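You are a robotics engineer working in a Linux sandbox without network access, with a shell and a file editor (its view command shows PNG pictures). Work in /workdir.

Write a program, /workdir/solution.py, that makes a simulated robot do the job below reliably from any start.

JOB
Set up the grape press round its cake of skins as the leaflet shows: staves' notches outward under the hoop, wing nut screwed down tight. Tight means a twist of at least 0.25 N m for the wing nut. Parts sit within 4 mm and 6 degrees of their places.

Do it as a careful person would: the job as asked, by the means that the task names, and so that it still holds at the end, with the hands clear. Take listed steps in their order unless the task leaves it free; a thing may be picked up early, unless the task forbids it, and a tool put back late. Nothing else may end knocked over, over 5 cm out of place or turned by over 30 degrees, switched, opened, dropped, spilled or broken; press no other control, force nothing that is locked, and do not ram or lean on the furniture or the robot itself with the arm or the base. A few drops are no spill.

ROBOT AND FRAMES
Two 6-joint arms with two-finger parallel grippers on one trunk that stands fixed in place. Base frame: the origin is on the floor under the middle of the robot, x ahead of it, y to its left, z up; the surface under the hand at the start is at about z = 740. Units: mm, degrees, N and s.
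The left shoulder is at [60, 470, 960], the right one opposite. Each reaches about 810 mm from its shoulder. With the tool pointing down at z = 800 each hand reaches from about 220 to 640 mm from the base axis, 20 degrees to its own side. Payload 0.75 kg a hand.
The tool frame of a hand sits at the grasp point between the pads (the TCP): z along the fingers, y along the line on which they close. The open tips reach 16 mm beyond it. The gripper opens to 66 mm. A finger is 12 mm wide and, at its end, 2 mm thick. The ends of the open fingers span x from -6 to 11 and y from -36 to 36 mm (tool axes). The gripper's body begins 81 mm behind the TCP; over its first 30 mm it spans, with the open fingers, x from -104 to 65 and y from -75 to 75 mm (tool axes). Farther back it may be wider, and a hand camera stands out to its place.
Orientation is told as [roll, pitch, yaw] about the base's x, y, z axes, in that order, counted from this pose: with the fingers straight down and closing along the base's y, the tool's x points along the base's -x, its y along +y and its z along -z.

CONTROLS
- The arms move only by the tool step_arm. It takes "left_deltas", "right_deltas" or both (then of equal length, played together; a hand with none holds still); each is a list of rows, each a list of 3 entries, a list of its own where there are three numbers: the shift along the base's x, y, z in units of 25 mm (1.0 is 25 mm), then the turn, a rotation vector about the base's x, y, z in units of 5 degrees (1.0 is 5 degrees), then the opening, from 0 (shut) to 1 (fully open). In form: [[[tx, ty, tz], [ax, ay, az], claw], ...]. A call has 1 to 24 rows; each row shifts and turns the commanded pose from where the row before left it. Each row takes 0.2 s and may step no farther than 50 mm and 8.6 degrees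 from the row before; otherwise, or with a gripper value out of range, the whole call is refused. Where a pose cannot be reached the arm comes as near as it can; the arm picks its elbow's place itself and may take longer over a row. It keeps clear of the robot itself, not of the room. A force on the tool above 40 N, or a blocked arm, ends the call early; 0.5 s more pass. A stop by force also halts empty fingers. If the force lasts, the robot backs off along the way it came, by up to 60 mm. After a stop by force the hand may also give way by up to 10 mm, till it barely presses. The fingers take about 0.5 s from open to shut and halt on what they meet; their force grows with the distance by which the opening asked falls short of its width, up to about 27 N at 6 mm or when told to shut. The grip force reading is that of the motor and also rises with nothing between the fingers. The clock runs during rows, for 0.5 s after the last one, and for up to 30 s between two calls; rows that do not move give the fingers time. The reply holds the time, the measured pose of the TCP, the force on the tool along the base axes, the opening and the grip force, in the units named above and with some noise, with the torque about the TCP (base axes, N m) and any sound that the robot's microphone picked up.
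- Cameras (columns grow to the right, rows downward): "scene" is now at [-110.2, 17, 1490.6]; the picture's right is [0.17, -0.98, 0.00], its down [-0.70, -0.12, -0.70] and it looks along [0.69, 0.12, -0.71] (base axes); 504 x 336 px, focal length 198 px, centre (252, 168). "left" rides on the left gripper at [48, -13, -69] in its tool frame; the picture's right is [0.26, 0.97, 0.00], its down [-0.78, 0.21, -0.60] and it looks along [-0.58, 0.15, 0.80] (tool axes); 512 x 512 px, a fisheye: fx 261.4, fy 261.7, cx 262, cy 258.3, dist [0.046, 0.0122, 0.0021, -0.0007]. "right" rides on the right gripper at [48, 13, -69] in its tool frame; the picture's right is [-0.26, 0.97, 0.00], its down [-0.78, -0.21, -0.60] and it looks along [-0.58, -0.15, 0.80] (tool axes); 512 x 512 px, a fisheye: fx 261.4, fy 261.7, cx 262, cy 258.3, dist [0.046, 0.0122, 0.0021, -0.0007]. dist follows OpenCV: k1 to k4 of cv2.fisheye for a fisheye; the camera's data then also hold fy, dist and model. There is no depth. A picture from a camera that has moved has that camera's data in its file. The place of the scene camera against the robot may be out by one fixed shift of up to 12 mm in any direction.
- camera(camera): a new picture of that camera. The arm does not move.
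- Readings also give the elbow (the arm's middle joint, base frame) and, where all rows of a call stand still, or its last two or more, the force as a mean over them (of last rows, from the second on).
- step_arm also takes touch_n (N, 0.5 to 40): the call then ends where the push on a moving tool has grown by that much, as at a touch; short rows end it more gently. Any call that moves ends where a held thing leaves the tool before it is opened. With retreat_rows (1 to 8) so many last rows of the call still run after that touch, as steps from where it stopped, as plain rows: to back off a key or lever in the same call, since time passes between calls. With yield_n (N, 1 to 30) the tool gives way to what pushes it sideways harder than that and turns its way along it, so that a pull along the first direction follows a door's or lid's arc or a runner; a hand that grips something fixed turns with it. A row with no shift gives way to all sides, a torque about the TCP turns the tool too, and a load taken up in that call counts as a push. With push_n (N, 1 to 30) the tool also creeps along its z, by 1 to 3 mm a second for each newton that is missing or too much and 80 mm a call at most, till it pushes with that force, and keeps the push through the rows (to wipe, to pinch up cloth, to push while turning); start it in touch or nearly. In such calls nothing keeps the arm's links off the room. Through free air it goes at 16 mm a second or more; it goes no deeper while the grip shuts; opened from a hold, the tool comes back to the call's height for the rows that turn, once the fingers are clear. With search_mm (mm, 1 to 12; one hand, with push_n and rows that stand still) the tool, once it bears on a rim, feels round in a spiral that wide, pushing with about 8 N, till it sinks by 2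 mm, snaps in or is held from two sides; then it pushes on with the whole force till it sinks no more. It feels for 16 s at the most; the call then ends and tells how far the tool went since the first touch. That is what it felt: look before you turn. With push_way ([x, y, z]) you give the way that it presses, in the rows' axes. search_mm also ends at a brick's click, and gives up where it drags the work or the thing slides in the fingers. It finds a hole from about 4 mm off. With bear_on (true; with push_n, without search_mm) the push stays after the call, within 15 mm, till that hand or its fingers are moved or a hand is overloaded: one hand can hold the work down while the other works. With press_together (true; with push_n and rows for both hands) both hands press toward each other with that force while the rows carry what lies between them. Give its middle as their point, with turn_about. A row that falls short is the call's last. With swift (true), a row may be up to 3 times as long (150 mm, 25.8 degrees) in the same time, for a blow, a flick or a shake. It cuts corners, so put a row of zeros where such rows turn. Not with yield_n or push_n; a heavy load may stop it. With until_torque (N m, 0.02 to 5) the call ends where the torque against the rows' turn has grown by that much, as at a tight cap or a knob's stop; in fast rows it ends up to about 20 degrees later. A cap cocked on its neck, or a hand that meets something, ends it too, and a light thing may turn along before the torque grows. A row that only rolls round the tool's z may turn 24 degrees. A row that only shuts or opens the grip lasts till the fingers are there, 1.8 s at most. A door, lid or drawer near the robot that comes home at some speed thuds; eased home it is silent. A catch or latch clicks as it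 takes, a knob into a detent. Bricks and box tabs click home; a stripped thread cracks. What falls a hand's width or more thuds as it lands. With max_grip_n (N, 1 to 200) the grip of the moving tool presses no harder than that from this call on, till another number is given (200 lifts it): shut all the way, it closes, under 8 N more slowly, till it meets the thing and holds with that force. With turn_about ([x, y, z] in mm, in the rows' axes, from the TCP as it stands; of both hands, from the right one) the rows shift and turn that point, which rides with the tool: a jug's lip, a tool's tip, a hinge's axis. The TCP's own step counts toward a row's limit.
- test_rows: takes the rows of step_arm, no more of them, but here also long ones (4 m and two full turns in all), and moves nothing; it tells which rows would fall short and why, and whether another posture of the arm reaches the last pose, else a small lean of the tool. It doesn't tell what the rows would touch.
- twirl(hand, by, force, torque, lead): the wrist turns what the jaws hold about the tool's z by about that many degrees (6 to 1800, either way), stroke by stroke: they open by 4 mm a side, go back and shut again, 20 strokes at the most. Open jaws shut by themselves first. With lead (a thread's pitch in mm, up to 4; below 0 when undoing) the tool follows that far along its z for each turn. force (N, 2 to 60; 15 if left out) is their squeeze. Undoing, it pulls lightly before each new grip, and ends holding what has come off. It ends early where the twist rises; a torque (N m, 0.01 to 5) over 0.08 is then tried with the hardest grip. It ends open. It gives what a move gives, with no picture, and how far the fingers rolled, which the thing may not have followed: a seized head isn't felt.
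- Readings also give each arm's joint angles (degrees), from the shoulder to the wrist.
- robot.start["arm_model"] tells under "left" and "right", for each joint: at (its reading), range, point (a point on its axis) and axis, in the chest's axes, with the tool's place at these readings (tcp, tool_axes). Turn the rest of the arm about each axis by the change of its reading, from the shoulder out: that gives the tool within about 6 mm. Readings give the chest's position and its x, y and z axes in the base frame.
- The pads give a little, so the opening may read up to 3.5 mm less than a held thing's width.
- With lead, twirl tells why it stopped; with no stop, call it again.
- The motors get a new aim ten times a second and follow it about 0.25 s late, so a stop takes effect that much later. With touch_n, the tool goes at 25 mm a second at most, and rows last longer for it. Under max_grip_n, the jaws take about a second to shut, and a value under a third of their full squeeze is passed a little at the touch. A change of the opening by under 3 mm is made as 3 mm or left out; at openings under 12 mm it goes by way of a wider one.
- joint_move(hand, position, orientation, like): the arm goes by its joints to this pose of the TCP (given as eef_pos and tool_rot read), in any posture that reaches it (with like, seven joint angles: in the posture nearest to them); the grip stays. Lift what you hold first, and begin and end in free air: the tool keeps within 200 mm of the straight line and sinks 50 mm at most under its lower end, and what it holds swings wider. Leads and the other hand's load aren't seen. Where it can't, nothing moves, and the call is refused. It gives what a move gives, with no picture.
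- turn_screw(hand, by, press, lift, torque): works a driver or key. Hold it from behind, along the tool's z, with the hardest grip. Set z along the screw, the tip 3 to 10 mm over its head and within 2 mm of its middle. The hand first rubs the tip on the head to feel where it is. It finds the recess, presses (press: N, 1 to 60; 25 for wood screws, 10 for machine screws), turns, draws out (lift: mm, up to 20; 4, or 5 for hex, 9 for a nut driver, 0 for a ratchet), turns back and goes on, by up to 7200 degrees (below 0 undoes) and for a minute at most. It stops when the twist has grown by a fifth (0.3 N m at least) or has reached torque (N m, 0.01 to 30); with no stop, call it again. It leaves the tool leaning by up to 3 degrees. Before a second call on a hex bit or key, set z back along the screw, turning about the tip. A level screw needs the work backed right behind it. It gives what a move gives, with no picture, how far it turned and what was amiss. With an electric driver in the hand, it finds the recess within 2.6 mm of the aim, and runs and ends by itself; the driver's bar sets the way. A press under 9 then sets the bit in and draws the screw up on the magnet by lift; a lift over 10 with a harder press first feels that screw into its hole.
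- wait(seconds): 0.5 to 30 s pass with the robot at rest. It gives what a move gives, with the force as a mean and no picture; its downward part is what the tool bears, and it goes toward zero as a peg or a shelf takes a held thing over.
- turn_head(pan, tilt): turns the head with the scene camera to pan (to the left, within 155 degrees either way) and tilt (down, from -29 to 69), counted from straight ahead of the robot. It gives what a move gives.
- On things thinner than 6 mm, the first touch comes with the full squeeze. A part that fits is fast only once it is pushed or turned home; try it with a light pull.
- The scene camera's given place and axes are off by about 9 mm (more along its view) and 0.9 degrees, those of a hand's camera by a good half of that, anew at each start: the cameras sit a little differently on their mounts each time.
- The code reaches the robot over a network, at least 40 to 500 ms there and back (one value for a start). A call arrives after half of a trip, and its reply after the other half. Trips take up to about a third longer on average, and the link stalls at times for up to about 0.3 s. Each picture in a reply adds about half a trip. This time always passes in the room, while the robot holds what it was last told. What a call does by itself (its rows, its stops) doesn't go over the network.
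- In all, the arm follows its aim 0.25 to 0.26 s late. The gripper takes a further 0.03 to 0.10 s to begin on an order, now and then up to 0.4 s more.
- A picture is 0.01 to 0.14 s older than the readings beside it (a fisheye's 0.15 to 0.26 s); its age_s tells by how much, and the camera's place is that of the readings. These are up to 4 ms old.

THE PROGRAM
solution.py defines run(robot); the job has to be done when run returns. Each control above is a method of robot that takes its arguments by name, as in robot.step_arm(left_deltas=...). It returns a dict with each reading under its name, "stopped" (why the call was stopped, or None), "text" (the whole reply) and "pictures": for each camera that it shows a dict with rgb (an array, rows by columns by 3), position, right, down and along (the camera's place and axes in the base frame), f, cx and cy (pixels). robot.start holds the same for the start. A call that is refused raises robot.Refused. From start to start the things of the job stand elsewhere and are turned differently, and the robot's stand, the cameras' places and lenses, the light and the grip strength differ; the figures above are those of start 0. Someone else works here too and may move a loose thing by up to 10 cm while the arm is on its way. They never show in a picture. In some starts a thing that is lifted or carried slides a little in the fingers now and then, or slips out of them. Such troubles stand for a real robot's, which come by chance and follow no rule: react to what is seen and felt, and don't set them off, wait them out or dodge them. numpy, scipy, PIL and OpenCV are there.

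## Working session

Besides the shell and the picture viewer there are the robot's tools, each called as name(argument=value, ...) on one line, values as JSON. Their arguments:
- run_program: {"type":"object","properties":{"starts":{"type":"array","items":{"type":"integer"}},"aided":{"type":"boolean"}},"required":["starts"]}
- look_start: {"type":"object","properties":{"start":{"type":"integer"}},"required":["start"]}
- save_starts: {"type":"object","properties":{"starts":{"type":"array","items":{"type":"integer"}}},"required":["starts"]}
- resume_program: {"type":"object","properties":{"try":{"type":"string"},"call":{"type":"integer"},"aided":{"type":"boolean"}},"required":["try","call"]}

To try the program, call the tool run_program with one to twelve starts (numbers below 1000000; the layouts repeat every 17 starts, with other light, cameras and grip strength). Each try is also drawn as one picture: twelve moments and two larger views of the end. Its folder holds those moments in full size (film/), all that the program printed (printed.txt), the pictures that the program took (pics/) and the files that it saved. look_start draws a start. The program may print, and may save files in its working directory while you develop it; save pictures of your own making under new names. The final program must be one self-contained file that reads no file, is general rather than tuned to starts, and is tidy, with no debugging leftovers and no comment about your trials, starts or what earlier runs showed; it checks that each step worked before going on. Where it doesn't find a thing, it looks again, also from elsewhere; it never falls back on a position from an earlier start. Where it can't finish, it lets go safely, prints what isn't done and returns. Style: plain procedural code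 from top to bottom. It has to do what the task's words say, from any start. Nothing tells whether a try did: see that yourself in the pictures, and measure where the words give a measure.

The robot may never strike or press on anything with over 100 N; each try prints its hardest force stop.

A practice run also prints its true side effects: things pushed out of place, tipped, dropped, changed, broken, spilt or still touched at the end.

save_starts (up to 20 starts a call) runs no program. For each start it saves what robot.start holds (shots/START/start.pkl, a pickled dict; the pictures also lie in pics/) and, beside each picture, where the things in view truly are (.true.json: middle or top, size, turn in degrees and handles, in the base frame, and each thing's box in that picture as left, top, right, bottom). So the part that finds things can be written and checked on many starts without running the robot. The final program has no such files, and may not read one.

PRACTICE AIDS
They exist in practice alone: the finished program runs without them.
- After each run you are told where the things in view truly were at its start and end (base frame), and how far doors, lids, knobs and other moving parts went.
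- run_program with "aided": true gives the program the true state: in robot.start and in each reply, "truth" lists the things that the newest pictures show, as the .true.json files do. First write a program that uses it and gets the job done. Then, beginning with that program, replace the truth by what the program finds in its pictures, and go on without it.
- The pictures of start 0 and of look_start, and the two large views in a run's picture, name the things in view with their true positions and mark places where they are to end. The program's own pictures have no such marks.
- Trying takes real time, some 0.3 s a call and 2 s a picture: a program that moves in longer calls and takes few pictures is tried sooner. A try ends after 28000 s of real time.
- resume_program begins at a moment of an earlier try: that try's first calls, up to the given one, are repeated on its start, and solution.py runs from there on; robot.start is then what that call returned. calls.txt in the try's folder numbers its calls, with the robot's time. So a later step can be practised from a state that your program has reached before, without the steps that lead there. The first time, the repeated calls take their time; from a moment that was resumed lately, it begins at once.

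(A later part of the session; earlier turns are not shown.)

```bash
cd /workdir; cat src/d_vision.py
```

```text
# ------------------------------------------------------------------ pictures

# Red against green, green against blue and brightness, as logarithms and counted
# from the table's colour: mean and spread for each stuff, in light and in shade.
TINTS = {
    "oak": [(0.25, 0.22, -0.55, 0.08, 0.15, 0.6), (0.19, 0.12, -0.1, 0.06, 0.1, 0.4),
            (0.34, 0.36, -1.3, 0.07, 0.18, 0.5)],
    "dark": [(0.17, 0.02, -0.47, 0.07, 0.12, 0.35), (0.29, 0.3, -1.25, 0.09, 0.18, 0.55)],
    "brass": [(0.06, 0.65, 0.1, 0.08, 0.2, 0.6), (0.17, 0.92, -0.7, 0.08, 0.25, 0.6)],
    "iron": [(-0.06, -0.16, -0.5, 0.06, 0.08, 0.35), (0, -0.08, -1.2, 0.12, 0.16, 0.55)],
    "red": [(0.7, -0.2, -0.4, 0.3, 0.15, 0.7), (0.95, 0, -1.4, 0.25, 0.2, 0.7)],
    "pine": [(0.06, 0.22, 0.1, 0.05, 0.09, 0.55), (0.11, 0.36, -0.65, 0.05, 0.1, 0.45)],
    "cake": [(0.25, -0.42, -0.5, 0.15, 0.15, 0.6)],
    "steel": [(-0.15, -0.25, 0.2, 0.1, 0.12, 0.8)],
    "rack": [(0.1, 0.17, 0.2, 0.05, 0.08, 0.5)],
    "finger": [(-0.15, -0.25, -0.9, 0.12, 0.15, 0.7)],
    "table": [(0, 0, 0, 0.05, 0.1, 0.6)],
    "paper": [(-0.12, -0.17, 0.8, 0.06, 0.08, 0.3)],
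    "blue": [(-0.65, -0.75, -0.3, 0.25, 0.25, 0.7)]}


def pixel(pic, points):
    """Where points of the camera's frame fall in the fisheye picture."""
    r = np.hypot(points[..., 0], points[..., 1]) + 1e-9
    angle = np.arctan2(r, points[..., 2])
    scale = angle * np.polyval(pic.bend, np.minimum(angle, 1.6) ** 2) / r
    return pic.centre + pic.focal * scale[..., None] * points[..., :2]


def sight(pic, uv):
    """The unit rays through these pixels."""
    xy = (uv - pic.centre) / pic.focal
    angle = bent = norm(xy, axis=-1, keepdims=True) + 1e-9
    for _ in range(6):
        angle = bent / np.polyval(pic.bend, angle ** 2)
    return np.concatenate([xy * np.sin(angle) / bent, np.cos(angle)], -1)


def in_picture(pic, uv):
    return ((uv > 3) & (uv < pic.size - 4)).all(-1) & (norm(uv - pic.centre, axis=-1) < 292)


def sample(image, uv):
    flat = uv.astype("f4").reshape(len(uv), -1, 2)
    values = cv2.remap(image, flat[..., 0], flat[..., 1], cv2.INTER_LINEAR,
                       borderMode=cv2.BORDER_REPLICATE)
    return values.reshape(uv.shape[:-1] + image.shape[2:])


def table_colour(pic, tint):
    grid = np.mgrid[250:650:6, -500:500:6, TABLE:TABLE + 1].reshape(3, -1).T
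    uv = pixel(pic, apply(inv(where(pic.camera)), grid))
    colours = sample(tint, uv[in_picture(pic, uv)])
    colours = colours[colours[:, 2] > np.median(colours[:, 2]) - 0.4]
    near = np.abs(colours[:, :2] - np.median(colours[:, :2], 0)).max(1) < 0.07
    return np.median(colours[near], 0)


def take_picture(arm):
    shot = world.robot.camera(camera=arm.side)["pictures"][arm.side]
    rgb = shot["rgb"].astype("f4")
    fade_play(arm)
    pic = SimpleNamespace(
        arm=arm, camera=arm.camera, size=np.array(rgb.shape[1::-1]), maps={},
        centre=np.array([shot["cx"], shot["cy"]]), focal=np.array([shot["f"], shot["fy"]]),
        bend=np.r_[shot["dist"][::-1], 1], smooth=cv2.GaussianBlur(rgb, (0, 0), 0.6),
        hand=fingertips(arm.width + 1) + finger_roots(arm.width))
    logs = np.log(cv2.GaussianBlur(rgb, (0, 0), 0.8) + 3)
    tint = np.dstack([logs[..., 0] - logs[..., 1], logs[..., 1] - logs[..., 2], logs.mean(2)])
    if arm.white is None:
        arm.white = table_colour(pic, tint)
    pic.tint = tint - arm.white
    return pic


def likeness(pic, stuff, blur=0):
    """For each pixel, from 0 to 1, how much its colour is that of the stuff."""
    if (stuff, blur) not in pic.maps:
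        if blur:
            pic.maps[stuff, blur] = cv2.GaussianBlur(likeness(pic, stuff), (0, 0), blur)
        else:
            off = np.min([np.square((pic.tint - tint[:3]) / tint[3:]) @ np.full(3, 1 / 3, "f4")
                          for tint in np.float32(TINTS[stuff])], 0)
            pic.maps[stuff, blur] = 1 / (1 + off * off * off)
    return pic.maps[stuff, blur]


# ------------------------------------------------------------------ fitting shapes

SURE_OF_FACING = 12


def crossing(solid, origin, rays):
    """Where rays enter and leave a convex solid, and the faces that they cross."""
    slope = rays @ solid.normals.T
    t = (solid.offsets - solid.normals @ origin) / np.where(np.abs(slope) < 1e-9, 1e-9, slope)
    enter, leave = np.where(slope < 0, t, -1e9), np.where(slope >= 0, t, 1e9)
    i, j, row = enter.argmax(1), leave.argmin(1), np.arange(len(rays))
    return enter[row, i], leave[row, j], solid.normals[i], -solid.normals[j]


def cast(scene, rays):
    """What the rays meet first among (solids, pose): depth, normal, stuff, index."""
    depth, normal = np.full(len(rays), 1e9), np.zeros((len(rays), 3))
    stuff, owner = np.full(len(rays), "", "U6"), np.full(len(rays), -1)
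    for index, (solids, T) in enumerate(scene):
        origin, local = -T[:3, 3] @ T[:3, :3], rays @ T[:3, :3]
        for solid in solids:
            way = solid.middle - origin
            limit = way @ way - solid.radius ** 2
            hit = np.flatnonzero(local @ way > (np.sqrt(limit) if limit > 0 else -1e9))
            if not len(hit):
                continue
            t, end, face, _ = crossing(solid, origin, local[hit])
            met = (t < end) & (t > 0)
            hit, t, end, face = hit[met], t[met], end[met], face[met]
            for hole in solid.holes:
                enter, leave, _, wall = crossing(hole, origin, local[hit])
                through = (enter <= t + 1e-3) & (leave > t)
                t[through], face[through] = leave[through], wall[through]
            first = t < np.minimum(end, depth[hit]) - 1e-3
            hit = hit[first]
            depth[hit], normal[hit] = t[first], face[first] @ T[:3, :3].T
            stuff[hit], owner[hit] = solid.stuff, index
    return depth, normal, stuff, owner


def outline(pic, solids, T, others, spacing):
    """Points on the visible edges of a shape, with the stuff on their two sides."""
    edges = np.vstack([solid.edges for solid in solids])
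    eye = -T[:3, 3] @ T[:3, :3]
    facing = ((eye - edges[:, :1]) * edges[:, 2:]).sum(2)
    sharp = (edges[:, 2] * edges[:, 3]).sum(1) < 0.9
    used = sharp | (facing.prod(1) < 0)
    edges, sharp = edges[used], sharp[used]
    ends = pixel(pic, apply(T, edges[:, :2]))
    run = np.r_[0, np.cumsum(np.minimum(norm(ends[:, 1] - ends[:, 0], axis=1), 500))]
    marks = np.arange(spacing / 2, run[-1], spacing)
    which = np.searchsorted(run, marks) - 1
    along = edges[which, 1] - edges[which, 0]
    points = edges[which, 0] + ((marks - run[which]) / np.diff(run)[which])[:, None] * along
    uv = pixel(pic, apply(T, points))
    across = (pixel(pic, apply(T, points + 1e-3 * along)) - uv)[:, ::-1] * [-1, 1]
    across /= norm(across, axis=1)[:, None] + 1e-12
    rays = sight(pic, np.vstack([uv - 0.3 * across, uv + 0.3 * across]))
    depth, normal, stuff, owner = [a.reshape((2, len(uv)) + a.shape[1:])
                                   for a in cast([(solids, T)] + others, rays)]
    step = ((normal[0] * normal[1]).sum(1) < 0.9) | (stuff[0] != stuff[1])
    step |= np.abs(depth[0] - depth[1]) > 6
    front = np.abs(depth.min(0) - norm(points - eye, axis=1)) < np.where(sharp[which], 2.5, 12)
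    front &= np.where(depth[0] < depth[1], owner[0], owner[1]) == 0
    seen = step & front & in_picture(pic, uv)
    points, uv = points[seen], uv[seen]
    shifts = np.stack([pixel(pic, apply(T, points + 0.01 * axis)) - uv for axis in np.eye(3)], -1)
    flow = 100 * np.concatenate([shifts, np.radians(np.cross(points[:, None], shifts))], -1)
    return SimpleNamespace(points=points, uv=uv, across=across[seen], flow=flow,
                           stuff=stuff[:, seen], own=owner[:, seen] == 0)


def contrast(pic, rim, twists, blur):
    """For each small move of the shape, how well its outline encloses its colours."""
    score = np.zeros(len(twists))
    for stuff in set(rim.stuff[rim.own].tolist()):
        side = (rim.stuff[1] == stuff) * 1.0 - (rim.stuff[0] == stuff)
        border = side != 0
        if border.any():
            uv = rim.uv[border] + np.moveaxis(rim.flow[border] @ twists.T, 2, 0)
            inward = rim.across[border] * side[border, None] * (1.5 + 0.7 * blur)
            image = likeness(pic, stuff, blur)
            gain = (sample(image, uv + inward) - sample(image, uv - inward)).sum(1)
            score += gain * (0.4 if stuff in ("iron", "steel") else 1)
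    return score


def edge_peaks(pic, rim, reach):
    """The picture's edges across each outline point: offsets and credibilities."""
    s = np.arange(-reach - 1, reach + 1.01, 0.5)
    line = rim.uv[:, None] + s[:, None] * rim.across[:, None]
    aside = 1.2 * rim.across[:, None, ::-1] * [1, -1]
    colour = sum(sample(pic.smooth, line + k * aside) for k in (-1, 0, 1)) / 3
    change, level = colour[:, 4:] - colour[:, :-4], (colour[:, 4:] + colour[:, :-4]) / 2 + 12
    length = norm(level, axis=2)
    plain = (change * level).sum(2) / length
    size = np.sqrt(np.maximum(9 * np.square(change).sum(2) - 8 * plain ** 2, 0))
    before, here, after = size[:, :-2], size[:, 1:-1], size[:, 2:]
    peak = (here > before) & (here >= after)
    offset = s[3:-3] + peak * 0.25 * (before - after) / np.minimum(before - 2 * here + after, -1e-9)
    credit = peak * np.clip((here / length[:, 1:-1] - 0.03) / 0.15, 0, 1)
    for stuff in set(rim.stuff[rim.own].tolist()):
        for side, sign in ((0, -1), (1, 1)):
            mine = (rim.stuff[side] == stuff) & rim.own[side]
            if mine.any():
                spot, inward = line[mine, 3:-3], sign * rim.across[mine, None]
                inner = sample(likeness(pic, stuff), spot + 2 * inward)
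                outer = sample(likeness(pic, stuff), spot - 2.5 * inward)
                outer *= (rim.stuff[1 - side, mine] != stuff)[:, None]
                credit[mine] *= (0.15 + 0.85 * inner) * (1 - 0.7 * outer)
    return offset, credit


def rough_fit(pic, solids, T, cov, others):
    """Samples poses round T and keeps those that enclose the right colours."""
    twist, spread = np.zeros(6), cov
    for _ in range(6):
        rim = outline(pic, solids, T @ nudge(twist), others, 7)
        if len(rim.uv) < 6:
            break
        doubt = np.sqrt(np.einsum("pij,jk,pik->", rim.flow, spread, rim.flow) / len(rim.uv))
        if doubt < 2.5:
            break
        tries = world.dice.standard_normal((600, 6)) @ np.linalg.cholesky(spread).T
        score = contrast(pic, rim, tries, 5 if doubt > 16 else 3 if doubt > 7 else 1.5)
        score -= 0.15 * ((twist + tries) @ inv(cov) * (twist + tries)).sum(1)
        best = tries[np.argsort(-score)[:20]]
        twist, spread = twist + best.mean(0), 1.5 * np.cov(best.T) + 0.03 * spread
    return twist


def fit_shape(pic, solids, T, cov, others, front=-1e9):
    """Fits a shape that is expected at T, in the camera's frame, to the picture's edges."""
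    cov = cov + 1e-4 * np.eye(6)
    twist = rough_fit(pic, solids, T, cov, others)
    for blurs in ((3, 2, 1.4), (1.4, 1, 0.7)):
        rim = outline(pic, solids, T @ nudge(twist), others, 3)
        if len(rim.uv) < 15:
            return None
        offset, credit = edge_peaks(pic, rim, int(2.5 * blurs[0]) + 1)
        credit *= rim.points[:, 2:] > front
        slope, step = (rim.across[:, :, None] * rim.flow).sum(1), np.zeros(6)
        for blur in np.repeat(blurs, 3):
            odds = credit * np.exp(-0.5 * np.square((offset - (slope @ step)[:, None]) / blur))
            total = odds.sum(1) + 1e-9
            trust, error = total / (total + 0.12), (odds * offset).sum(1) / total
            votes = trust * np.where((rim.stuff == "steel").any(0), 4, 1) / max(blur, 1) ** 2
            weight, pull = slope.T @ (slope * votes[:, None]), slope.T @ (votes * error)
            step = solve(weight + inv(cov), pull - solve(cov, twist))
        twist, pull = twist + step, pull - weight @ step
    moved_uv = rim.uv + rim.flow @ step
    fill = np.zeros(rim.own.shape)
    for side, sign in ((0, -1), (1, 1)):
        for stuff in set(rim.stuff[side, rim.own[side]].tolist()):
            inner = sample(likeness(pic, stuff), moved_uv + 1.5 * sign * rim.across)
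            fill[side] += inner * (rim.stuff[side] == stuff)
    enclosed = contrast(pic, rim, step[None], 0)[0]
    return SimpleNamespace(
        weight=weight, pull=pull, count=len(trust), view=T @ nudge(twist), edges=trust.mean(),
        fill=fill[rim.own].mean(), merit=(trust - 0.4).sum() + enclosed / 2)


def occluders(pic, sort, T, leaving=()):
    """The hand and the known things that may overlap a thing at T in the picture."""
    to_camera = inv(where(pic.camera))
    scene = [(pic.hand, inv(pic.camera.frame)), (PLATFORM.solids, to_camera)]
    way = apply(to_camera @ T, sort.middle)
    for thing in world.things:
        if not any(thing is other for other in leaving):
            view = to_camera @ where(thing)
            other = apply(view, thing.kind.middle)
            span = sort.radius / norm(way) + thing.kind.radius / norm(other)
            if norm(way / norm(way) - other / norm(other)) < 1.2 * span:
                scene.append((thing.kind.solids, view))
    return scene


def parts_on(thing):
    return [part for part in world.things if part.parent is thing]


def fit_thing(pic, thing, variant=np.eye(4), doubt=0, parts=()):
    """Fits a known thing, or one shape of it and some of the parts on it."""
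    T = where(thing)
    G = adjoint(inv(variant)) @ sway_in_view(thing, pic.camera)
    solids = thing.kind.solids + [placed(solid, part.frame)
                                  for part in parts for solid in part.kind.solids]
    return fit_shape(pic, solids, inv(where(pic.camera)) @ T @ variant,
                     G @ world.cov @ G.T + doubt, occluders(pic, thing.kind, T, [thing, *parts]))


def convincing(fit, edges=0.46, fill=0.45):
    return fit is not None and fit.edges > edges and fit.fill > fill


def check_facing(pic, stave, fit):
    """Weighs the fit of a stave against its half turns, and turns it if one fits better."""
    axes = np.eye(3) if abs(where(stave)[2, 2]) < 0.5 else [UP]
    flips = [pose(STAVE.middle, 180 * axis) @ pose(-STAVE.middle) for axis in axes]
    rivals = [(fit_thing(pic, stave, flip), flip) for flip in flips]
    rival, flip = max(rivals, key=lambda entry: entry[0].merit if entry[0] else 0)
    stave.facing += fit.merit - (rival.merit if rival else 0)
    if stave.facing >= 0:
        return fit
    put(stave, where(stave) @ flip, stave.parent, [3, 3, 0.5, 0.5, 0.5, 3])
    stave.facing = -stave.facing
    return fit_thing(pic, stave)


def track(pic, thing, doubts=(), parts=()):
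    """Fits a known thing to the picture and, if it is there, updates the filter.

    Doubts are covariances of moves that it may have made; one is taken if it fits much better.
    """
    bar = (0.32 if parts else 0.39, 0.15 if is_arm(thing.parent) else 0.3) if doubts else ()
    fit, taken = fit_thing(pic, thing, parts=parts), 0
    for doubt in doubts:
        rival = fit_thing(pic, thing, doubt=doubt, parts=parts)
        if convincing(rival, *bar) and (
                fit is None or rival.merit > fit.merit + abs(fit.merit) / 12 + 2):
            fit, taken = rival, doubt
    if not convincing(fit, *bar):
        return False
    world.cov[thing.at, thing.at] += taken
    if thing.kind is STAVE and thing.parent is None and thing.facing < 3 * SURE_OF_FACING:
        fit = check_facing(pic, thing, fit)
        if not convincing(fit, *bar):
            return False
    absorb(thing, pic.camera, fit, 1.0 if parts else 0.14)
    thing.misses, thing.sightings = 0, thing.sightings + 1
    return True


def calibrate_mount(pic):
    """Finds how the camera sits on the hand from where it sees the fingertips."""
    tips = SimpleNamespace(frame=np.eye(4), parent=pic.arm, at=new_unknowns(np.zeros(6)))
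    G = sway_in_view(tips, pic.camera)
    fits = [fit_shape(pic, fingertips(pic.arm.width), inv(pic.camera.frame),
                      G @ world.cov @ G.T, [], front=-20) for _ in range(3)]
    absorb(tips, pic.camera, max(fits, key=lambda fit: fit.merit))


# ------------------------------------------------------------------ finding things

def unexplained(pic, stuff, leaving):
    """The likeness to a stuff, made neutral where the hand and known things are."""
    image = likeness(pic, stuff, 1).copy()
    to_camera = inv(where(pic.camera))
    scene = [(thing.kind.solids, to_camera @ where(thing)) for thing in world.things
             if not any(thing is other for other in leaving)]
    mask = np.zeros(image.shape, "u1")
    for solids, T in scene + [(pic.hand, inv(pic.camera.frame))]:
        for solid in solids:
            if solid.stuff == "rack" and stuff == "oak":
                continue
            points = apply(T, np.linspace(solid.edges[:, 0], solid.edges[:, 1], 6).reshape(-1, 3))
            points = points[points[:, 2] > 0]
            if len(points):
                cv2.fillConvexPoly(mask, cv2.convexHull(pixel(pic, points).astype("i4")), 1)
    image[cv2.dilate(mask, np.ones((3, 3))) > 0] = 0.25
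    return image


def candidates(pic, sort, rest, area, leaving=()):
    """Places on the table where the colours suggest a thing of this kind."""
    cell = max(3.0, sort.radius / 25)
    xs, ys = np.arange(area[0], area[1], cell), np.arange(area[2], area[3], cell)
    middle = apply(rest, sort.middle) * [1, 1, 0]
    body = apply(rest, sort.marks) - middle
    levels = np.quantile(body[:, 2], [0.15, 0.4, 0.65, 0.9])
    layer_of = np.abs(body[:, 2:] - levels).argmin(1)
    image, to_camera = unexplained(pic, sort.stuff, leaving), inv(where(pic.camera))
    layers = []
    for level in levels:
        grid = np.stack(np.meshgrid(xs, ys, [TABLE + level], indexing="ij"), -1)[:, :, 0]
        uv = pixel(pic, apply(to_camera, grid))
        layers.append(np.where(in_picture(pic, uv), sample(image, uv), 0.1).astype("f4"))
    half = int(sort.radius / cell) + 2
    yaws = np.arange(0, sort.turns, 15)
    scores = np.zeros((len(yaws), len(xs), len(ys)), "f4")
    for score, yaw in zip(scores, yaws):
        cells = np.round(apply(spin(z=yaw), body)[:, :2] / cell).astype(int) + half
        for k, layer in enumerate(layers):
            kernel = np.zeros((2 * half + 1,) * 2, "f4")
            np.add.at(kernel, tuple(cells[layer_of == k].T), 1 / len(body))
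            score += cv2.filter2D(layer, -1, kernel, borderType=cv2.BORDER_CONSTANT)
    best = scores.max(0)
    peaks = np.argwhere((best == cv2.dilate(best, np.ones((9, 9)))) & (best > 0.42))
    return [(best[i, j], pose((xs[i], ys[j], TABLE), (0, 0, yaws[scores[:, i, j].argmax()]))
             @ moved(rest, -middle)) for i, j in peaks]


def best_turn(pic, sort, T, spread, leaving=()):
    """Tries a thing near T at all yaws, and gives the best fit of all."""
    to_camera, others = inv(where(pic.camera)), occluders(pic, sort, T, leaving)
    axis = pose(apply(T, sort.middle))
    step = max(30, sort.turns / 8) if sort.turns > 45 else 15
    tries = []
    for yaw in np.arange(0, sort.turns, step):
        turned = axis @ spin(z=yaw) @ inv(axis) @ T
        cov = upright_spread(sort, turned, np.r_[spread[:5], step / 3]) + 1e-4 * np.eye(6)
        rim = outline(pic, sort.solids, to_camera @ turned, others, 5)
        if len(rim.uv) >= 10:
            twists = world.dice.standard_normal((300, 6)) @ np.linalg.cholesky(cov).T
            tries.append((contrast(pic, rim, twists, 1.5).max(), turned, cov))
    tries.sort(key=lambda entry: -entry[0])
    fits = [fit_shape(pic, sort.solids, to_camera @ turned, cov, others)
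            for _, turned, cov in tries[:4]]
    return max(filter(None, fits), key=lambda fit: fit.merit, default=None)


def overlaps(sort, T, thing):
    points = apply(inv(where(thing)) @ T, sort.cloud[::5])
    return (distance_to(thing.kind, points) < 1).mean() > 0.3


def seek(pic, sort, wanted):
    """Adds up to so many new things of this kind that the picture shows."""
    camera, area = where(pic.camera), (world.table_edge, *TABLE_AREA[1:])
    places = sorted(((score - 0.1 * (rest is not sort.rests[0]), T) for rest in sort.rests
                     for score, T in candidates(pic, sort, rest, area)
                     if norm(T[:3, 3] - camera[:3, 3]) < range_of(sort)), key=lambda p: -p[0])
    doubt = max(5, sort.radius / 12)
    fits = [best_turn(pic, sort, T, np.array([doubt, doubt, 2, 0.7, 0.7, 8]))
            for _, T in places[:2 * wanted + 3]]
    for fit in sorted((fit for fit in fits if convincing(fit, 0.56)), key=lambda fit: -fit.merit):
        T = camera @ fit.view
        on_table = apply(T, sort.middle)[0] > world.table_edge
        if wanted and on_table and not any(overlaps(sort, T, thing) for thing in world.things):
            thing = new_thing(sort, T)
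            world.things.append(thing)
            put(thing, resting(sort, T), None, [1.6 * doubt, 1.6 * doubt, 0.3, 0.2, 0.2, 4])
            if track(pic, thing):
                wanted -= 1
            else:
                world.things.pop()


def range_of(sort):
    """How far off a thing of this kind can still be made out."""
    return 380 + 2.5 * sort.radius + 300 * (sort is JUG)


def nearest_rest(sort, T):
    return max(sort.rests, key=lambda R: R[2, :3] @ T[2, :3])


def resting(sort, T):
    """The pose nearest to T in which the thing lies squarely on the table."""
    rest = nearest_rest(sort, T)
    level = spin(z=heading((T @ inv(rest))[:3, 0])) @ rest
    shift = apply(T, sort.middle) - apply(level, sort.middle)
    return moved(level, (shift[0], shift[1], TABLE))


def find_base(pic):
    """Finds the press base anywhere in the picture, even with an uncalibrated arm."""
    base = world.base
    press = [base] + parts_on(base)
    places = sorted(candidates(pic, BASE, np.eye(4), TABLE_AREA, press), key=lambda p: -p[0])
    fits = [best_turn(pic, BASE, T, np.array([10, 10, 15, 3, 3, 8]), press) for _, T in places[:2]]
    fit = max(filter(convincing, fits), key=lambda fit: fit.merit, default=None)
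    if fit is None:
        return False
    T = where(pic.camera) @ fit.view
    yaw = heading((inv(where(base)) @ T)[:3, 0])
    fit.view = fit.view @ spin(z=wrap(yaw, 45) - yaw)
    loosen(base, [50, 50, 0, 0, 0, 10])
    fit.weight, fit.pull = np.diag([0.1, 0.1, 0.1, 1, 1, 1]), np.zeros(6)
    absorb(base, pic.camera, fit)
    return track(pic, base, parts=parts_on(base))


def note_table_edge(pic):
    """Adds to the evidence for where, ahead of the robot, the table's colour begins."""
    grid = np.moveaxis(np.mgrid[130:430:3, -450:450:10, TABLE:TABLE + 1][..., 0], 0, -1)
    uv = pixel(pic, apply(inv(where(pic.camera)), grid))
    seen = in_picture(pic, uv)
    world.edge_votes += np.array([seen * (sample(likeness(pic, "table"), uv) > 0.5), seen]).sum(2)
    share = world.edge_votes[0] / (world.edge_votes[1] + 20)
    world.table_edge = grid[np.argmax(share > 0.45 * share.max()), 0, 0]


def in_sight(pic, thing, farthest):
    """The share of a thing that the picture should show."""
    T = where(thing)
    points = apply(inv(where(pic.camera)) @ T, thing.kind.cloud[::len(thing.kind.cloud) // 40])
    distance = norm(points, axis=1)
    framed = in_picture(pic, pixel(pic, points)) & (distance < farthest)
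    if not framed.any():
        return 0.0
    others = occluders(pic, thing.kind, T, [thing] + parts_on(thing))
    depth = cast(others, points / distance[:, None])[0]
    return (framed & (depth > distance - 3)).mean()


def things_of(sort):
    return [thing for thing in world.things if thing.kind is sort]


def forget(thing):
    world.things = [other for other in world.things if other is not thing]


def take_stock(pic):
    """Follows the known things in a picture, drops those that are gone, and seeks the missing."""
    eye = where(pic.camera)[:3, 3]
    for thing in sorted(world.things, key=lambda thing: norm(middle_of(thing) - eye)):
        if thing.kind is BASE or thing.parent is not None:
            continue
        share = in_sight(pic, thing, range_of(thing.kind))
        if share > 0.4 and not track(pic, thing) and share > 0.7:
            thing.misses += 1
        twins = [other for other in things_of(thing.kind) if other is not thing
                 and overlaps(thing.kind, where(thing), other)]
        if twins or thing.misses >= min(thing.sightings, 2):
            forget(thing)
    note_table_edge(pic)
    for sort, count in STOCK:
        missing = count - sum(thing.sightings > 1 for thing in things_of(sort))
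        if missing > 0:
            seek(pic, sort, missing)
```

```bash
cd /workdir; cat src/e_motion.py src/f_clear.py src/g_plan.py
```

```text
# ------------------------------------------------------------------ moving

OPEN = 66.0
FRICTION = np.array([0.12, 0.72, 0.4, 0.15, 0.15, 0.15])
JITTER = np.array([0.1, 0.15, 0.22, 0.35, 0.25, 0.4])


def read_pose(reply, side):
    roll, pitch, yaw = reply[side + "_tool_rot"]
    return pose(reply[side + "_eef_pos"], (0, 0, yaw)) @ spin(y=pitch) @ spin(x=roll) @ spin(y=180)


def take_readings(reply):
    for arm in world.arms:
        arm.read = joints_for(arm, read_pose(reply, arm.side))
        arm.width = reply[arm.side + "_grip_width"]


def new_arm(side, start):
    """An arm at its start. Its lag is how far the joints rest from their command."""
    sign = -1 if side == "left" else 1
    tool, shot = read_pose(start, side), start["pictures"][side]
    lens = np.eye(4)
    lens[:3] = np.transpose([shot["right"], shot["down"], shot["along"], shot["position"]])
    arm = SimpleNamespace(
        side=side, shoulder=np.array([60, -470 * sign, 960.0]),
        signs=np.array([sign, 1, 1, sign, 1, sign]), offsets=np.zeros(6), play=np.zeros(6),
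        at=new_unknowns(OFFSET_SPREAD), play_at=new_unknowns(PLAY_SPREAD), way=np.zeros(6),
        command=pointing(tool[:3, 3] + 7 * UP, 0), opening=OPEN, white=None, held=None,
        adrift=False, knows_press=False)
    arm.read = arm.read_at_picture = joints_for(arm, tool)
    arm.lag, arm.friction = arm.read - joints_for(arm, arm.command), FRICTION
    arm.lag_cov = np.array([np.diag([1, (friction / 4) ** 2]) for friction in FRICTION])
    arm.camera = new_thing(None, nudge(gap(inv(tool) @ lens)), arm, MOUNT_SPREAD)
    return arm


def row_to(arm, command):
    shift = command[:3, 3] - arm.command[:3, 3]
    turn = gap(command @ inv(arm.command))[3:]
    count = int(max(norm(shift) / 48, norm(turn) / 8.4)) + 1
    arm.command = command
    return [[(shift / count / 25).tolist(), (turn / count / 5).tolist(), arm.opening / OPEN]] * count


def send(arm, rows, **options):
    """Plays rows on one arm and tells why they were stopped, if they were."""
    for first in range(0, len(rows), 24):
        reply = world.robot.step_arm(**{arm.side + "_deltas": rows[first:first + 24]}, **options)
        take_readings(reply)
        world.reply = reply
        if reply["stopped"] or arm.side + " hand out of reach" in reply["text"]:
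            arm.command, arm.adrift = tool_at(arm, arm.read - arm.lag), True
            arm.way = np.zeros(6)
            return reply["stopped"] or "out of reach"
    return None


def learn_lag(arm, trail, shift):
    """Improves each joint's lag and friction from how far it trails its command."""
    surprise = trail - arm.lag + arm.friction * arm.way
    telling = (shift * arm.way > 0.15) | (surprise * arm.way < 0) | (np.abs(surprise) > 2 * arm.friction)
    slope = np.c_[np.ones(6), -arm.way]
    spread = np.einsum("jab,jb->ja", arm.lag_cov, slope)
    gain = telling[:, None] * spread / ((slope * spread).sum(1) + JITTER ** 2)[:, None]
    arm.lag, arm.friction = arm.lag + gain[:, 0] * surprise, arm.friction + gain[:, 1] * surprise
    arm.lag_cov = arm.lag_cov - gain[:, :, None] * spread[:, None]


def follow(arm, path, free=True, **options):
    """Leads the arm through true joint angles, allowing for its joints' sag and friction."""
    before = last = arm.read
    command, rows = joints_for(arm, arm.command), []
    for q in path:
        aim = q - arm.offsets - arm.play
        moving = np.abs(aim - last) > 0.06
        arm.way = np.where(moving, np.sign(aim - last), arm.way)
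        command = np.where(moving, aim - arm.lag + arm.friction * arm.way, command)
        last = np.where(moving, aim, last)
        rows += row_to(arm, tool_at(arm, command))
    stopped = send(arm, rows + row_to(arm, arm.command), **options)
    shift = arm.read - before
    arm.lag_cov[:, 0, 0] += (0.012 * norm(shift)) ** 2 + (JITTER / 4) ** 2
    if free and not stopped:
        if arm.adrift and norm(shift) > 3:
            command = arm.read - arm.lag + arm.friction * arm.way
            arm.command, arm.adrift = tool_at(arm, command), False
        learn_lag(arm, arm.read - command, shift)
    return stopped


def straight(arm, A, B, pace):
    """Joint angles along the straight way from A to B, a pace apart."""
    far = max(norm(B[:3, 3] - A[:3, 3]) / pace, norm(gap(inv(A) @ B)[3:]) / min(7, pace / 3))
    return [joints_for(arm, between(A, B, share)) for share in np.linspace(0, 1, int(far) + 2)[1:]]


def glide(arm, goal, pace=12, **options):
    return follow(arm, straight(arm, where(arm), goal, pace), **options)


def settle(arm, goal, slack=1.0, point=(0, 0, 0), weights=(1, 1, 1)):
    """Goes to a pose near by, and corrects until the point of the tool is within the slack."""
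    for _ in range(5):
        here = where(arm)
        off = norm((apply(goal, point) - apply(here, point)) * weights)
        if off < slack and norm(gap(inv(here) @ goal)[3:]) < max(0.7, slack / 2):
            return True
        if glide(arm, goal):
            return False
    return False


def set_opening(arm, opening, **options):
    arm.opening = float(np.clip(opening, 0, OPEN))
    return send(arm, row_to(arm, arm.command) * 3, **options)


# ------------------------------------------------------------------ keeping clear

FAR, AMPLE, OVERHEAD = 30.0, 12.0, 115.0
FINGER_POINTS = np.vstack([skin(fingertips(0)[0], 5)] + [skin(s, 10) for s in finger_roots(0)[:2]])
BODY_POINTS = np.vstack([skin(solid, 16) for solid in HAND_BODY])


def hand_points(opening):
    finger = FINGER_POINTS + [0, opening / 2, 0]
    return np.vstack([finger, finger * [1, -1, 1], BODY_POINTS])


def scene_without(*left_out):
    """The kinds and poses of the things that are not in a hand."""
    return [(thing.kind, where(thing)) for thing in world.things
            if not is_arm(thing.parent) and not any(thing is other for other in left_out)]


def distance_to(sort, points):
    distance = np.full(len(points), FAR)
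    for solid in sort.solids:
        apart = outside(solid, points)
        if sort is HOOP and solid.holes:
            hole = solid.holes[0]
            apart = np.maximum(apart, (hole.offsets - points @ hole.normals.T)[:, :-2].min(1))
        distance = np.minimum(distance, apart)
    return distance


def clearances(points, tools, scene, floor=0.0):
    """How far points of the tool keep from the table and from each thing, at each pose.

    Points far behind the fingertips need more room. The table counts as lower by the floor.
    """
    swept = points @ tools[:, :3, :3].transpose(0, 2, 1) + tools[:, None, :3, 3]
    worth = 1 / np.clip(1 + (10 - points[:, 2]) / 50, 1, 2.5)
    low, high = swept.min(1), swept.max(1)
    above = ((swept[..., 2] - TABLE) * worth).min(1)
    rooms = np.full((len(scene) + 2, len(tools)), AMPLE)
    rooms[-1] = np.minimum(above + floor * (above > 0.5), AMPLE)
    for room, (sort, T) in zip(rooms, scene + [(PLATFORM, np.eye(4))]):
        cloud = apply(T, sort.cloud)
        a, b = cloud.min(0) - FAR, cloud.max(0) + FAR
        rows = np.flatnonzero(((high > a) & (low < b)).all(1) & (above > -5))
        i, j = np.nonzero(((swept[rows] > a) & (swept[rows] < b)).all(2))
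        apart = distance_to(sort, apply(inv(T), swept[rows[i], j]))
        np.minimum.at(room, rows[i], apart * worth[j])
    return rooms


def clearance(points, tools, scene, floor=0.0):
    return clearances(points, tools, scene, floor).min(0)


def height_of(points, tools):
    """How high over the table the lowest of these points is at each pose."""
    return (tools[:, 2, :3] @ points.T).min(1) + tools[:, 2, 3] - TABLE


def forearm_clear(arm, tools):
    """Whether the forearm keeps off the spindle at these tool poses."""
    swivel, lift = np.moveaxis(np.radians(joints_for(arm, tools) * arm.signs)[..., :2], -1, 0)
    lift = lift + np.arctan2(UPPER_ARM[0], UPPER_ARM[2])
    elbow = norm(UPPER_ARM) * np.stack(
        [np.sin(lift) * np.cos(swivel), np.sin(lift) * np.sin(swivel), np.cos(lift)], -1)
    along = wrist_of(arm, tools) - elbow
    top = apply(where(world.base), (0, 0, SPINDLE_TOP)) - arm.shoulder - elbow
    share = np.clip((top * along).sum(-1, keepdims=True) / FOREARM ** 2, 0, 1)
    return norm(top - share * along, axis=-1) > 55


def strain(arm, tools):
    """A cost that grows toward the limits of the arm and is endless beyond them."""
    q = joints_for(arm, tools) - arm.offsets
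    spare = np.minimum(q - JOINT_LOW, JOINT_HIGH - q)
    reach = norm(wrist_of(arm, tools), axis=-1)
    cost = np.square(np.maximum(1 - spare / 25, 0)).sum(-1) * 2 + np.maximum(reach / 60 - 8.7, 0) ** 2
    return np.where((spare.min(-1) > 3) & (reach < REACH - 5) & forearm_clear(arm, tools), cost, np.inf)


def carried_points(arm):
    points = hand_points(arm.width)
    if arm.held is None:
        return points
    return np.vstack([points, apply(arm.held.frame, arm.held.kind.marks)])


def joint_steps(corners, pace=4.0):
    """Joint angles from corner to corner, slower at both ends."""
    corners = np.array(corners)
    run = np.r_[0, np.cumsum(np.abs(np.diff(corners, axis=0) * [2, 2, 1.5, 1, 1, 0.6]).max(1))]
    share = np.linspace(0, 1, int(run[-1] / pace / 1.3) + 3)[1:]
    share -= 0.6 * np.sin(2 * np.pi * share) / (2 * np.pi)
    return np.transpose([np.interp(share * run[-1], run, column) for column in corners.T])


def detour(arm, T):
    """Joint angles for some pose above T and nearer to the shoulder."""
    while True:
        inward = (arm.shoulder - T[:3, 3]) * [1, 1, 0] * world.dice.uniform(0, 0.55) ** 2
        shift = inward + world.dice.normal(0, 25, 3) + world.dice.uniform(30, 190) * UP
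        via = moved(T, shift) @ pose(turn=world.dice.normal(0, 8, 3))
        if reachable(arm, via) or world.dice.random() < 0.02:
            return np.clip(joints_for(arm, via), JOINT_LOW + arm.offsets, JOINT_HIGH + arm.offsets)


def route(arm, goal):
    """The shortest of many ways that keeps well clear of everything, and if it can, above it."""
    here, start, end = where(arm), true_joints(arm), joints_for(arm, goal)
    points, scene = carried_points(arm), scene_without()
    ways = [[start, end]]
    for _ in range(30):
        first, last = detour(arm, here), detour(arm, goal)
        ways += [[start, first, end], [start, last, end], [start, first, last, end]]
    ends = np.array([here, goal])
    given, heights = clearances(points, ends, scene), height_of(points, ends)
    given = np.minimum(given, np.maximum(given.min(0), 3))[:, None]
    best, least = None, np.inf
    for steps in sorted(map(joint_steps, ways), key=len):
        tools = np.array([tool_at(arm, q) for q in steps])
        away = tools[:, None, :3, 3] - ends[:, :3, 3]
        high = np.minimum((heights - 15 + norm(away[..., :2], axis=2)).min(1), OVERHEAD)
        fault = max((high - height_of(points, tools)).max(), 0) / 25
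        if fault < least and forearm_clear(arm, tools).all():
            needed = np.minimum((given - 1 + norm(away, axis=2) / 10).min(2), AMPLE)
            lack = max((needed - clearances(points, tools, scene)).max(), 0)
            if lack < 3 and fault + lack < least:
                best, least = steps, fault + lack
    return best


def travel(arm, goal):
    """Takes the arm to a pose by a clear way, and tells whether it got there."""
    steps = route(arm, goal)
    return steps is not None and not follow(arm, steps)


def park(arm):
    spot = pointing((250, np.sign(arm.shoulder[1]) * 440, 1090), 0)
    return norm((where(arm) - spot)[:3, 3]) < 40 or travel(arm, spot)


# ------------------------------------------------------------------ choosing grips

PAD = np.array([3.0, 0.0, 10.5])
HOVER = 45.0


def grips(sites, azimuth, width, most_lean=60, cost=0.0, step=10):
    """Grips with level jaws at these sites, leaning about the line on which they close."""
    return [SimpleNamespace(tool=pointing(site, azimuth + flip, lean) @ pose(-PAD), width=width,
                            cost=cost + (lean / 45) ** 2 + (lean < -5) * 0.5 + off, least_room=1.5)
            for site, off in sites for flip in (0, 180)
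            for lean in range(-most_lean, most_lean + 1, step)]


STAVE.grips = (
    grips([((-2.5, y, 91.5), abs(y) / 25) for y in (-8, 0, 8)], 90, 7)
    + grips([((0, 0, 70), 1)], 90, 12, 130, cost=2)
    + grips([((-2.5, 0, 88), 0), ((-3, 0, 70), 0.5), ((3, 0, 70), 0.5)], 0, 38, 130, cost=1))
STAVE_PUSHES = grips([((16, 0, 102), 0)], 90, 44)
HOOP.grips = [grip for side in (45, 90, 135) for grip in
              grips([(apply(spin(z=side), (65, 0, 11)), 0)], side + 90, 4.8, 40, step=5)]
BOARD.grips = grips([((26, y, 25), abs(y) / 30) for y in (-24, -12, 0, 12, 24)], 90, 14)
BLOCK.grips = grips([((x, 0, 17), (x / 30) ** 2) for x in (-32, -22, -12, 0, 12, 22, 32)], 0, 24)
PLATE.grips = grips([((0, 0, 15.5), 0)], 0, 34, 50, step=5)
NUT.grips = grips([((0, 0, 11), 0)], 0, 32.2, 50, step=5)


def turned(sort, T, angle):
    """The pose T, turned about the upright through the thing's middle."""
    axis = pose(apply(T, sort.middle))
    return axis @ spin(z=angle) @ inv(axis) @ T


def grip_strain(frame, choices, lift):
    """For each arm and grip, the cost of holding a thing at this frame and above it."""
    tools = frame @ np.array([grip.tool for grip in choices])
    return np.array([np.maximum(strain(arm, tools), strain(arm, raised(tools, lift)))
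                     for arm in world.arms])


def grip_costs(frame, choices, scene, play, lift=HOVER, own=()):
    """The same, with a cost for nearness to other things when the jaws have this play."""
    least = min(grip.least_room for grip in choices)
    cost = grip_strain(frame, choices, lift)
    tools = frame @ np.array([grip.tool for grip in choices])
    widths = np.array([grip.width for grip in choices])
    for width in set(widths):
        points = hand_points(min(width + play, OPEN))
        which = np.flatnonzero((widths == width) & np.isfinite(cost).any(0))
        room = np.where(clearance(points, tools[which], list(own), FAR) > 0.8, FAR, -FAR)
        for height in (0, 14, 30, HOVER):
            left = room > least
            room[left] = np.minimum(room[left], clearance(
                points, raised(tools[which[left]], height), scene, floor=8))
        cost[:, which] += np.where(room > least, 8 / np.maximum(room, 1), np.inf)
    return cost


def pick_options(thing):
    """For each arm and grip, the least cost of taking the thing, and the turn that gives it."""
    sort, T = thing.kind, where(thing)
    turns = {0: 0}
    if sort is PLATE:
        turns = dict.fromkeys(range(0, 360, 15), 0)
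    elif sort is HOOP:
        turns[180] = 0
    elif T[2, 2] > 0.9 and T[2, 3] < TABLE + 2.5:
        turns.update({-15: 1.5, 15: 1.5, -30: 4, 30: 4})
    scene = scene_without(thing)
    costs = np.array([extra + grip_costs(turned(sort, T, angle), sort.grips, scene,
                                         22 + abs(angle) * (extra > 0) / 2, own=[(sort, T)])
                      for angle, extra in turns.items()])
    return costs.min(0) + [grip.cost for grip in sort.grips], np.array(list(turns))[costs.argmin(0)]


def resting_spots(sort, rest, scene):
    """Free places on the table where a thing could be set down in this way, at several yaws."""
    grid = np.mgrid[max(world.table_edge + 55, 260):620:30, -330:331:30].reshape(2, -1).T
    clouds = np.vstack([apply(T, other.cloud[::6]) for other, T in scene])
    clouds = clouds[clouds[:, 2] < TABLE + 130, :2]
    room = np.array([norm(clouds - spot, axis=1).min() for spot in grid])
    level = moved(rest, -apply(rest, sort.middle) * [1, 1, 0])
    spread = norm(apply(level, sort.cloud)[:, :2], axis=1).max()
    free = (room > spread + 14) & (grid[:, 0] > world.table_edge + spread + 10)
    return [pose((*spot, TABLE), (0, 0, yaw)) @ level
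            for spot in grid[free] for yaw in range(0, 360, 20)]


def best_stopover(sort, rest, choices, before, after, scene):
    """Where to set a thing down, so that it can be taken again in a grip that suits its seat."""
    first = np.flatnonzero(np.isfinite(before).any(0))
    second = np.flatnonzero(np.isfinite(after).any(0))
    if not len(first) or not len(second):
        return None
    before, given = before[:, first], [choices[i] for i in first]
    after = after[:, second] + [sort.grips[i].cost for i in second]
    wanted = [sort.grips[i] for i in second]
    spots = resting_spots(sort, rest, scene)
    hopes = [(before + grip_strain(spot, given, HOVER)).min()
             + (after + grip_strain(spot, wanted, HOVER)).min() for spot in spots]
    best = SimpleNamespace(cost=np.inf)
    for tried, index in enumerate(np.argsort(hopes)):
        if hopes[index] + 1.3 >= best.cost or (tried > 25 and best.cost < np.inf) or tried > 300:
            break
        spot = spots[index]
        down = before + grip_costs(spot, given, scene, 14)
        cost = down.min() + (after + grip_costs(spot, wanted, scene, 22, own=[(sort, spot)])).min()
        cost += sum(other is STAVE and norm((T - spot)[:3, 3]) < 110 for other, T in scene) / 2
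        if cost < best.cost:
            side, grip = np.unravel_index(down.argmin(), down.shape)
            best = SimpleNamespace(cost=cost, side=side, grip=first[grip], spot=spot)
    return best if best.cost < np.inf else None


def plan_stopover(thing, choices, before, after):
    """A stopover upright or, failing that, one from which the thing can be stood upright."""
    sort, scene = thing.kind, scene_without(thing)
    stop = best_stopover(sort, sort.rests[0], choices, before, after, scene)
    spots = resting_spots(sort, sort.rests[0], scene)[::7]
    if stop or not spots or not np.isfinite(after).any():
        return stop
    after = np.min([grip_strain(spot, sort.grips, HOVER) for spot in spots], 0)
    for index, grip in enumerate(sort.grips):
        points = hand_points(grip.width + 14)
        after[:, index] += 5 if height_of(points, (spots[0] @ grip.tool)[None]) > 15 else np.inf
    return best_stopover(sort, nearest_rest(sort, where(thing)), choices, before, after, scene)


def seat_costs(sort, seats, choices):
    """For each seat, arm and grip, the cost of bringing a thing there and seeing the press."""
    base, scene, costs = where(world.base), scene_without(), []
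    lenses = np.array([[(grip.tool @ arm.camera.frame)[:3, 3] for grip in choices]
                       for arm in world.arms])
    for seat in seats:
        squint = np.maximum(70 - norm(apply(seat, lenses) - SPINDLE_TOP * UP, axis=2), 0) / 12
        costs.append(squint + grip_costs(raised(base @ seat, sort.short), choices, scene, 4,
                                         sort.lift - sort.short))
    return np.array(costs)


def plan_move(sort, seats):
    """Which loose thing of this kind to take, and how, to fill one of these seats."""
    after = seat_costs(sort, seats, sort.grips).min(0)
    plans = []
    for thing in things_of(sort):
        if thing.parent is None:
            before, turns = pick_options(thing)
            before += thing.failures * world.dice.uniform(0, 4, before.shape)
            side, grip = np.unravel_index((before + after).argmin(), before.shape)
            plans.append(SimpleNamespace(thing=thing, before=before, turns=turns, spot=None,
                                         cost=(before + after).min(), side=side, grip=grip))
    if min((plan.cost for plan in plans), default=0) > 11:
        for plan in sorted(plans, key=lambda plan: plan.before.min())[:2]:
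            stop = plan_stopover(plan.thing, sort.grips, plan.before, after)
            if stop and stop.cost + 5 < plan.cost:
                vars(plan).update(vars(stop), cost=stop.cost + 5)
    best = min(plans, key=lambda plan: plan.cost, default=None)
    if best is None or best.cost == np.inf:
        return None
    best.turn = best.turns[best.side, best.grip]
    best.arm, best.grip = world.arms[best.side], sort.grips[best.grip]
    return best


# ------------------------------------------------------------------ where the parts belong

STAVE_SEATS = [spin(z=45 * k) @ pose((SLOT_RADIUS, 0, SLOT_FLOOR)) for k in range(8)]
HOOP_SEAT = pose((0, 0, SLOT_FLOOR + 80), (0, 0, 90))
BOARD_SEATS = [spin(z=yaw) @ pose((0.8, 0, CAKE_TOP)) for yaw in (90, -90)]
BLOCK_SEATS = [pose((x, 0, CAKE_TOP + 35.5), (0, 0, 90)) for x in (21.5, -21.5)]
PLATE_SEAT = pose((0, 0, CAKE_TOP + 59.5))
NUT_SEAT = pose((0, 0, SPINDLE_TOP - 8))
# How high above its seat a part first meets the press, how far it has to be lifted to come
# clear, where it is first brought, and how well it has to be lined up.
STAVE.lift, HOOP.short = 40, 25
HOOP.mouth, HOOP.lift, HOOP.approach, HOOP.slack = 22, 112, pose((0, 0, 112)), 1.5
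BOARD.mouth, BOARD.lift, BOARD.approach, BOARD.slack = 30, 50, pose((22, 0, 50)), 1.0
BLOCK.mouth, BLOCK.lift, BLOCK.approach, BLOCK.slack = 6, 30, pose((0, 0, 82)), 1.0
PLATE.mouth, PLATE.lift, PLATE.approach, PLATE.slack = 44, 58, pose((0, 0, 58)), 0.8
NUT.mouth, NUT.lift, NUT.approach, NUT.slack = 8, 25, pose((0, 0, 25)), 0.8


def all_turns(seat, step):
    return [seat @ spin(z=yaw) for yaw in range(0, 360, step)]
```

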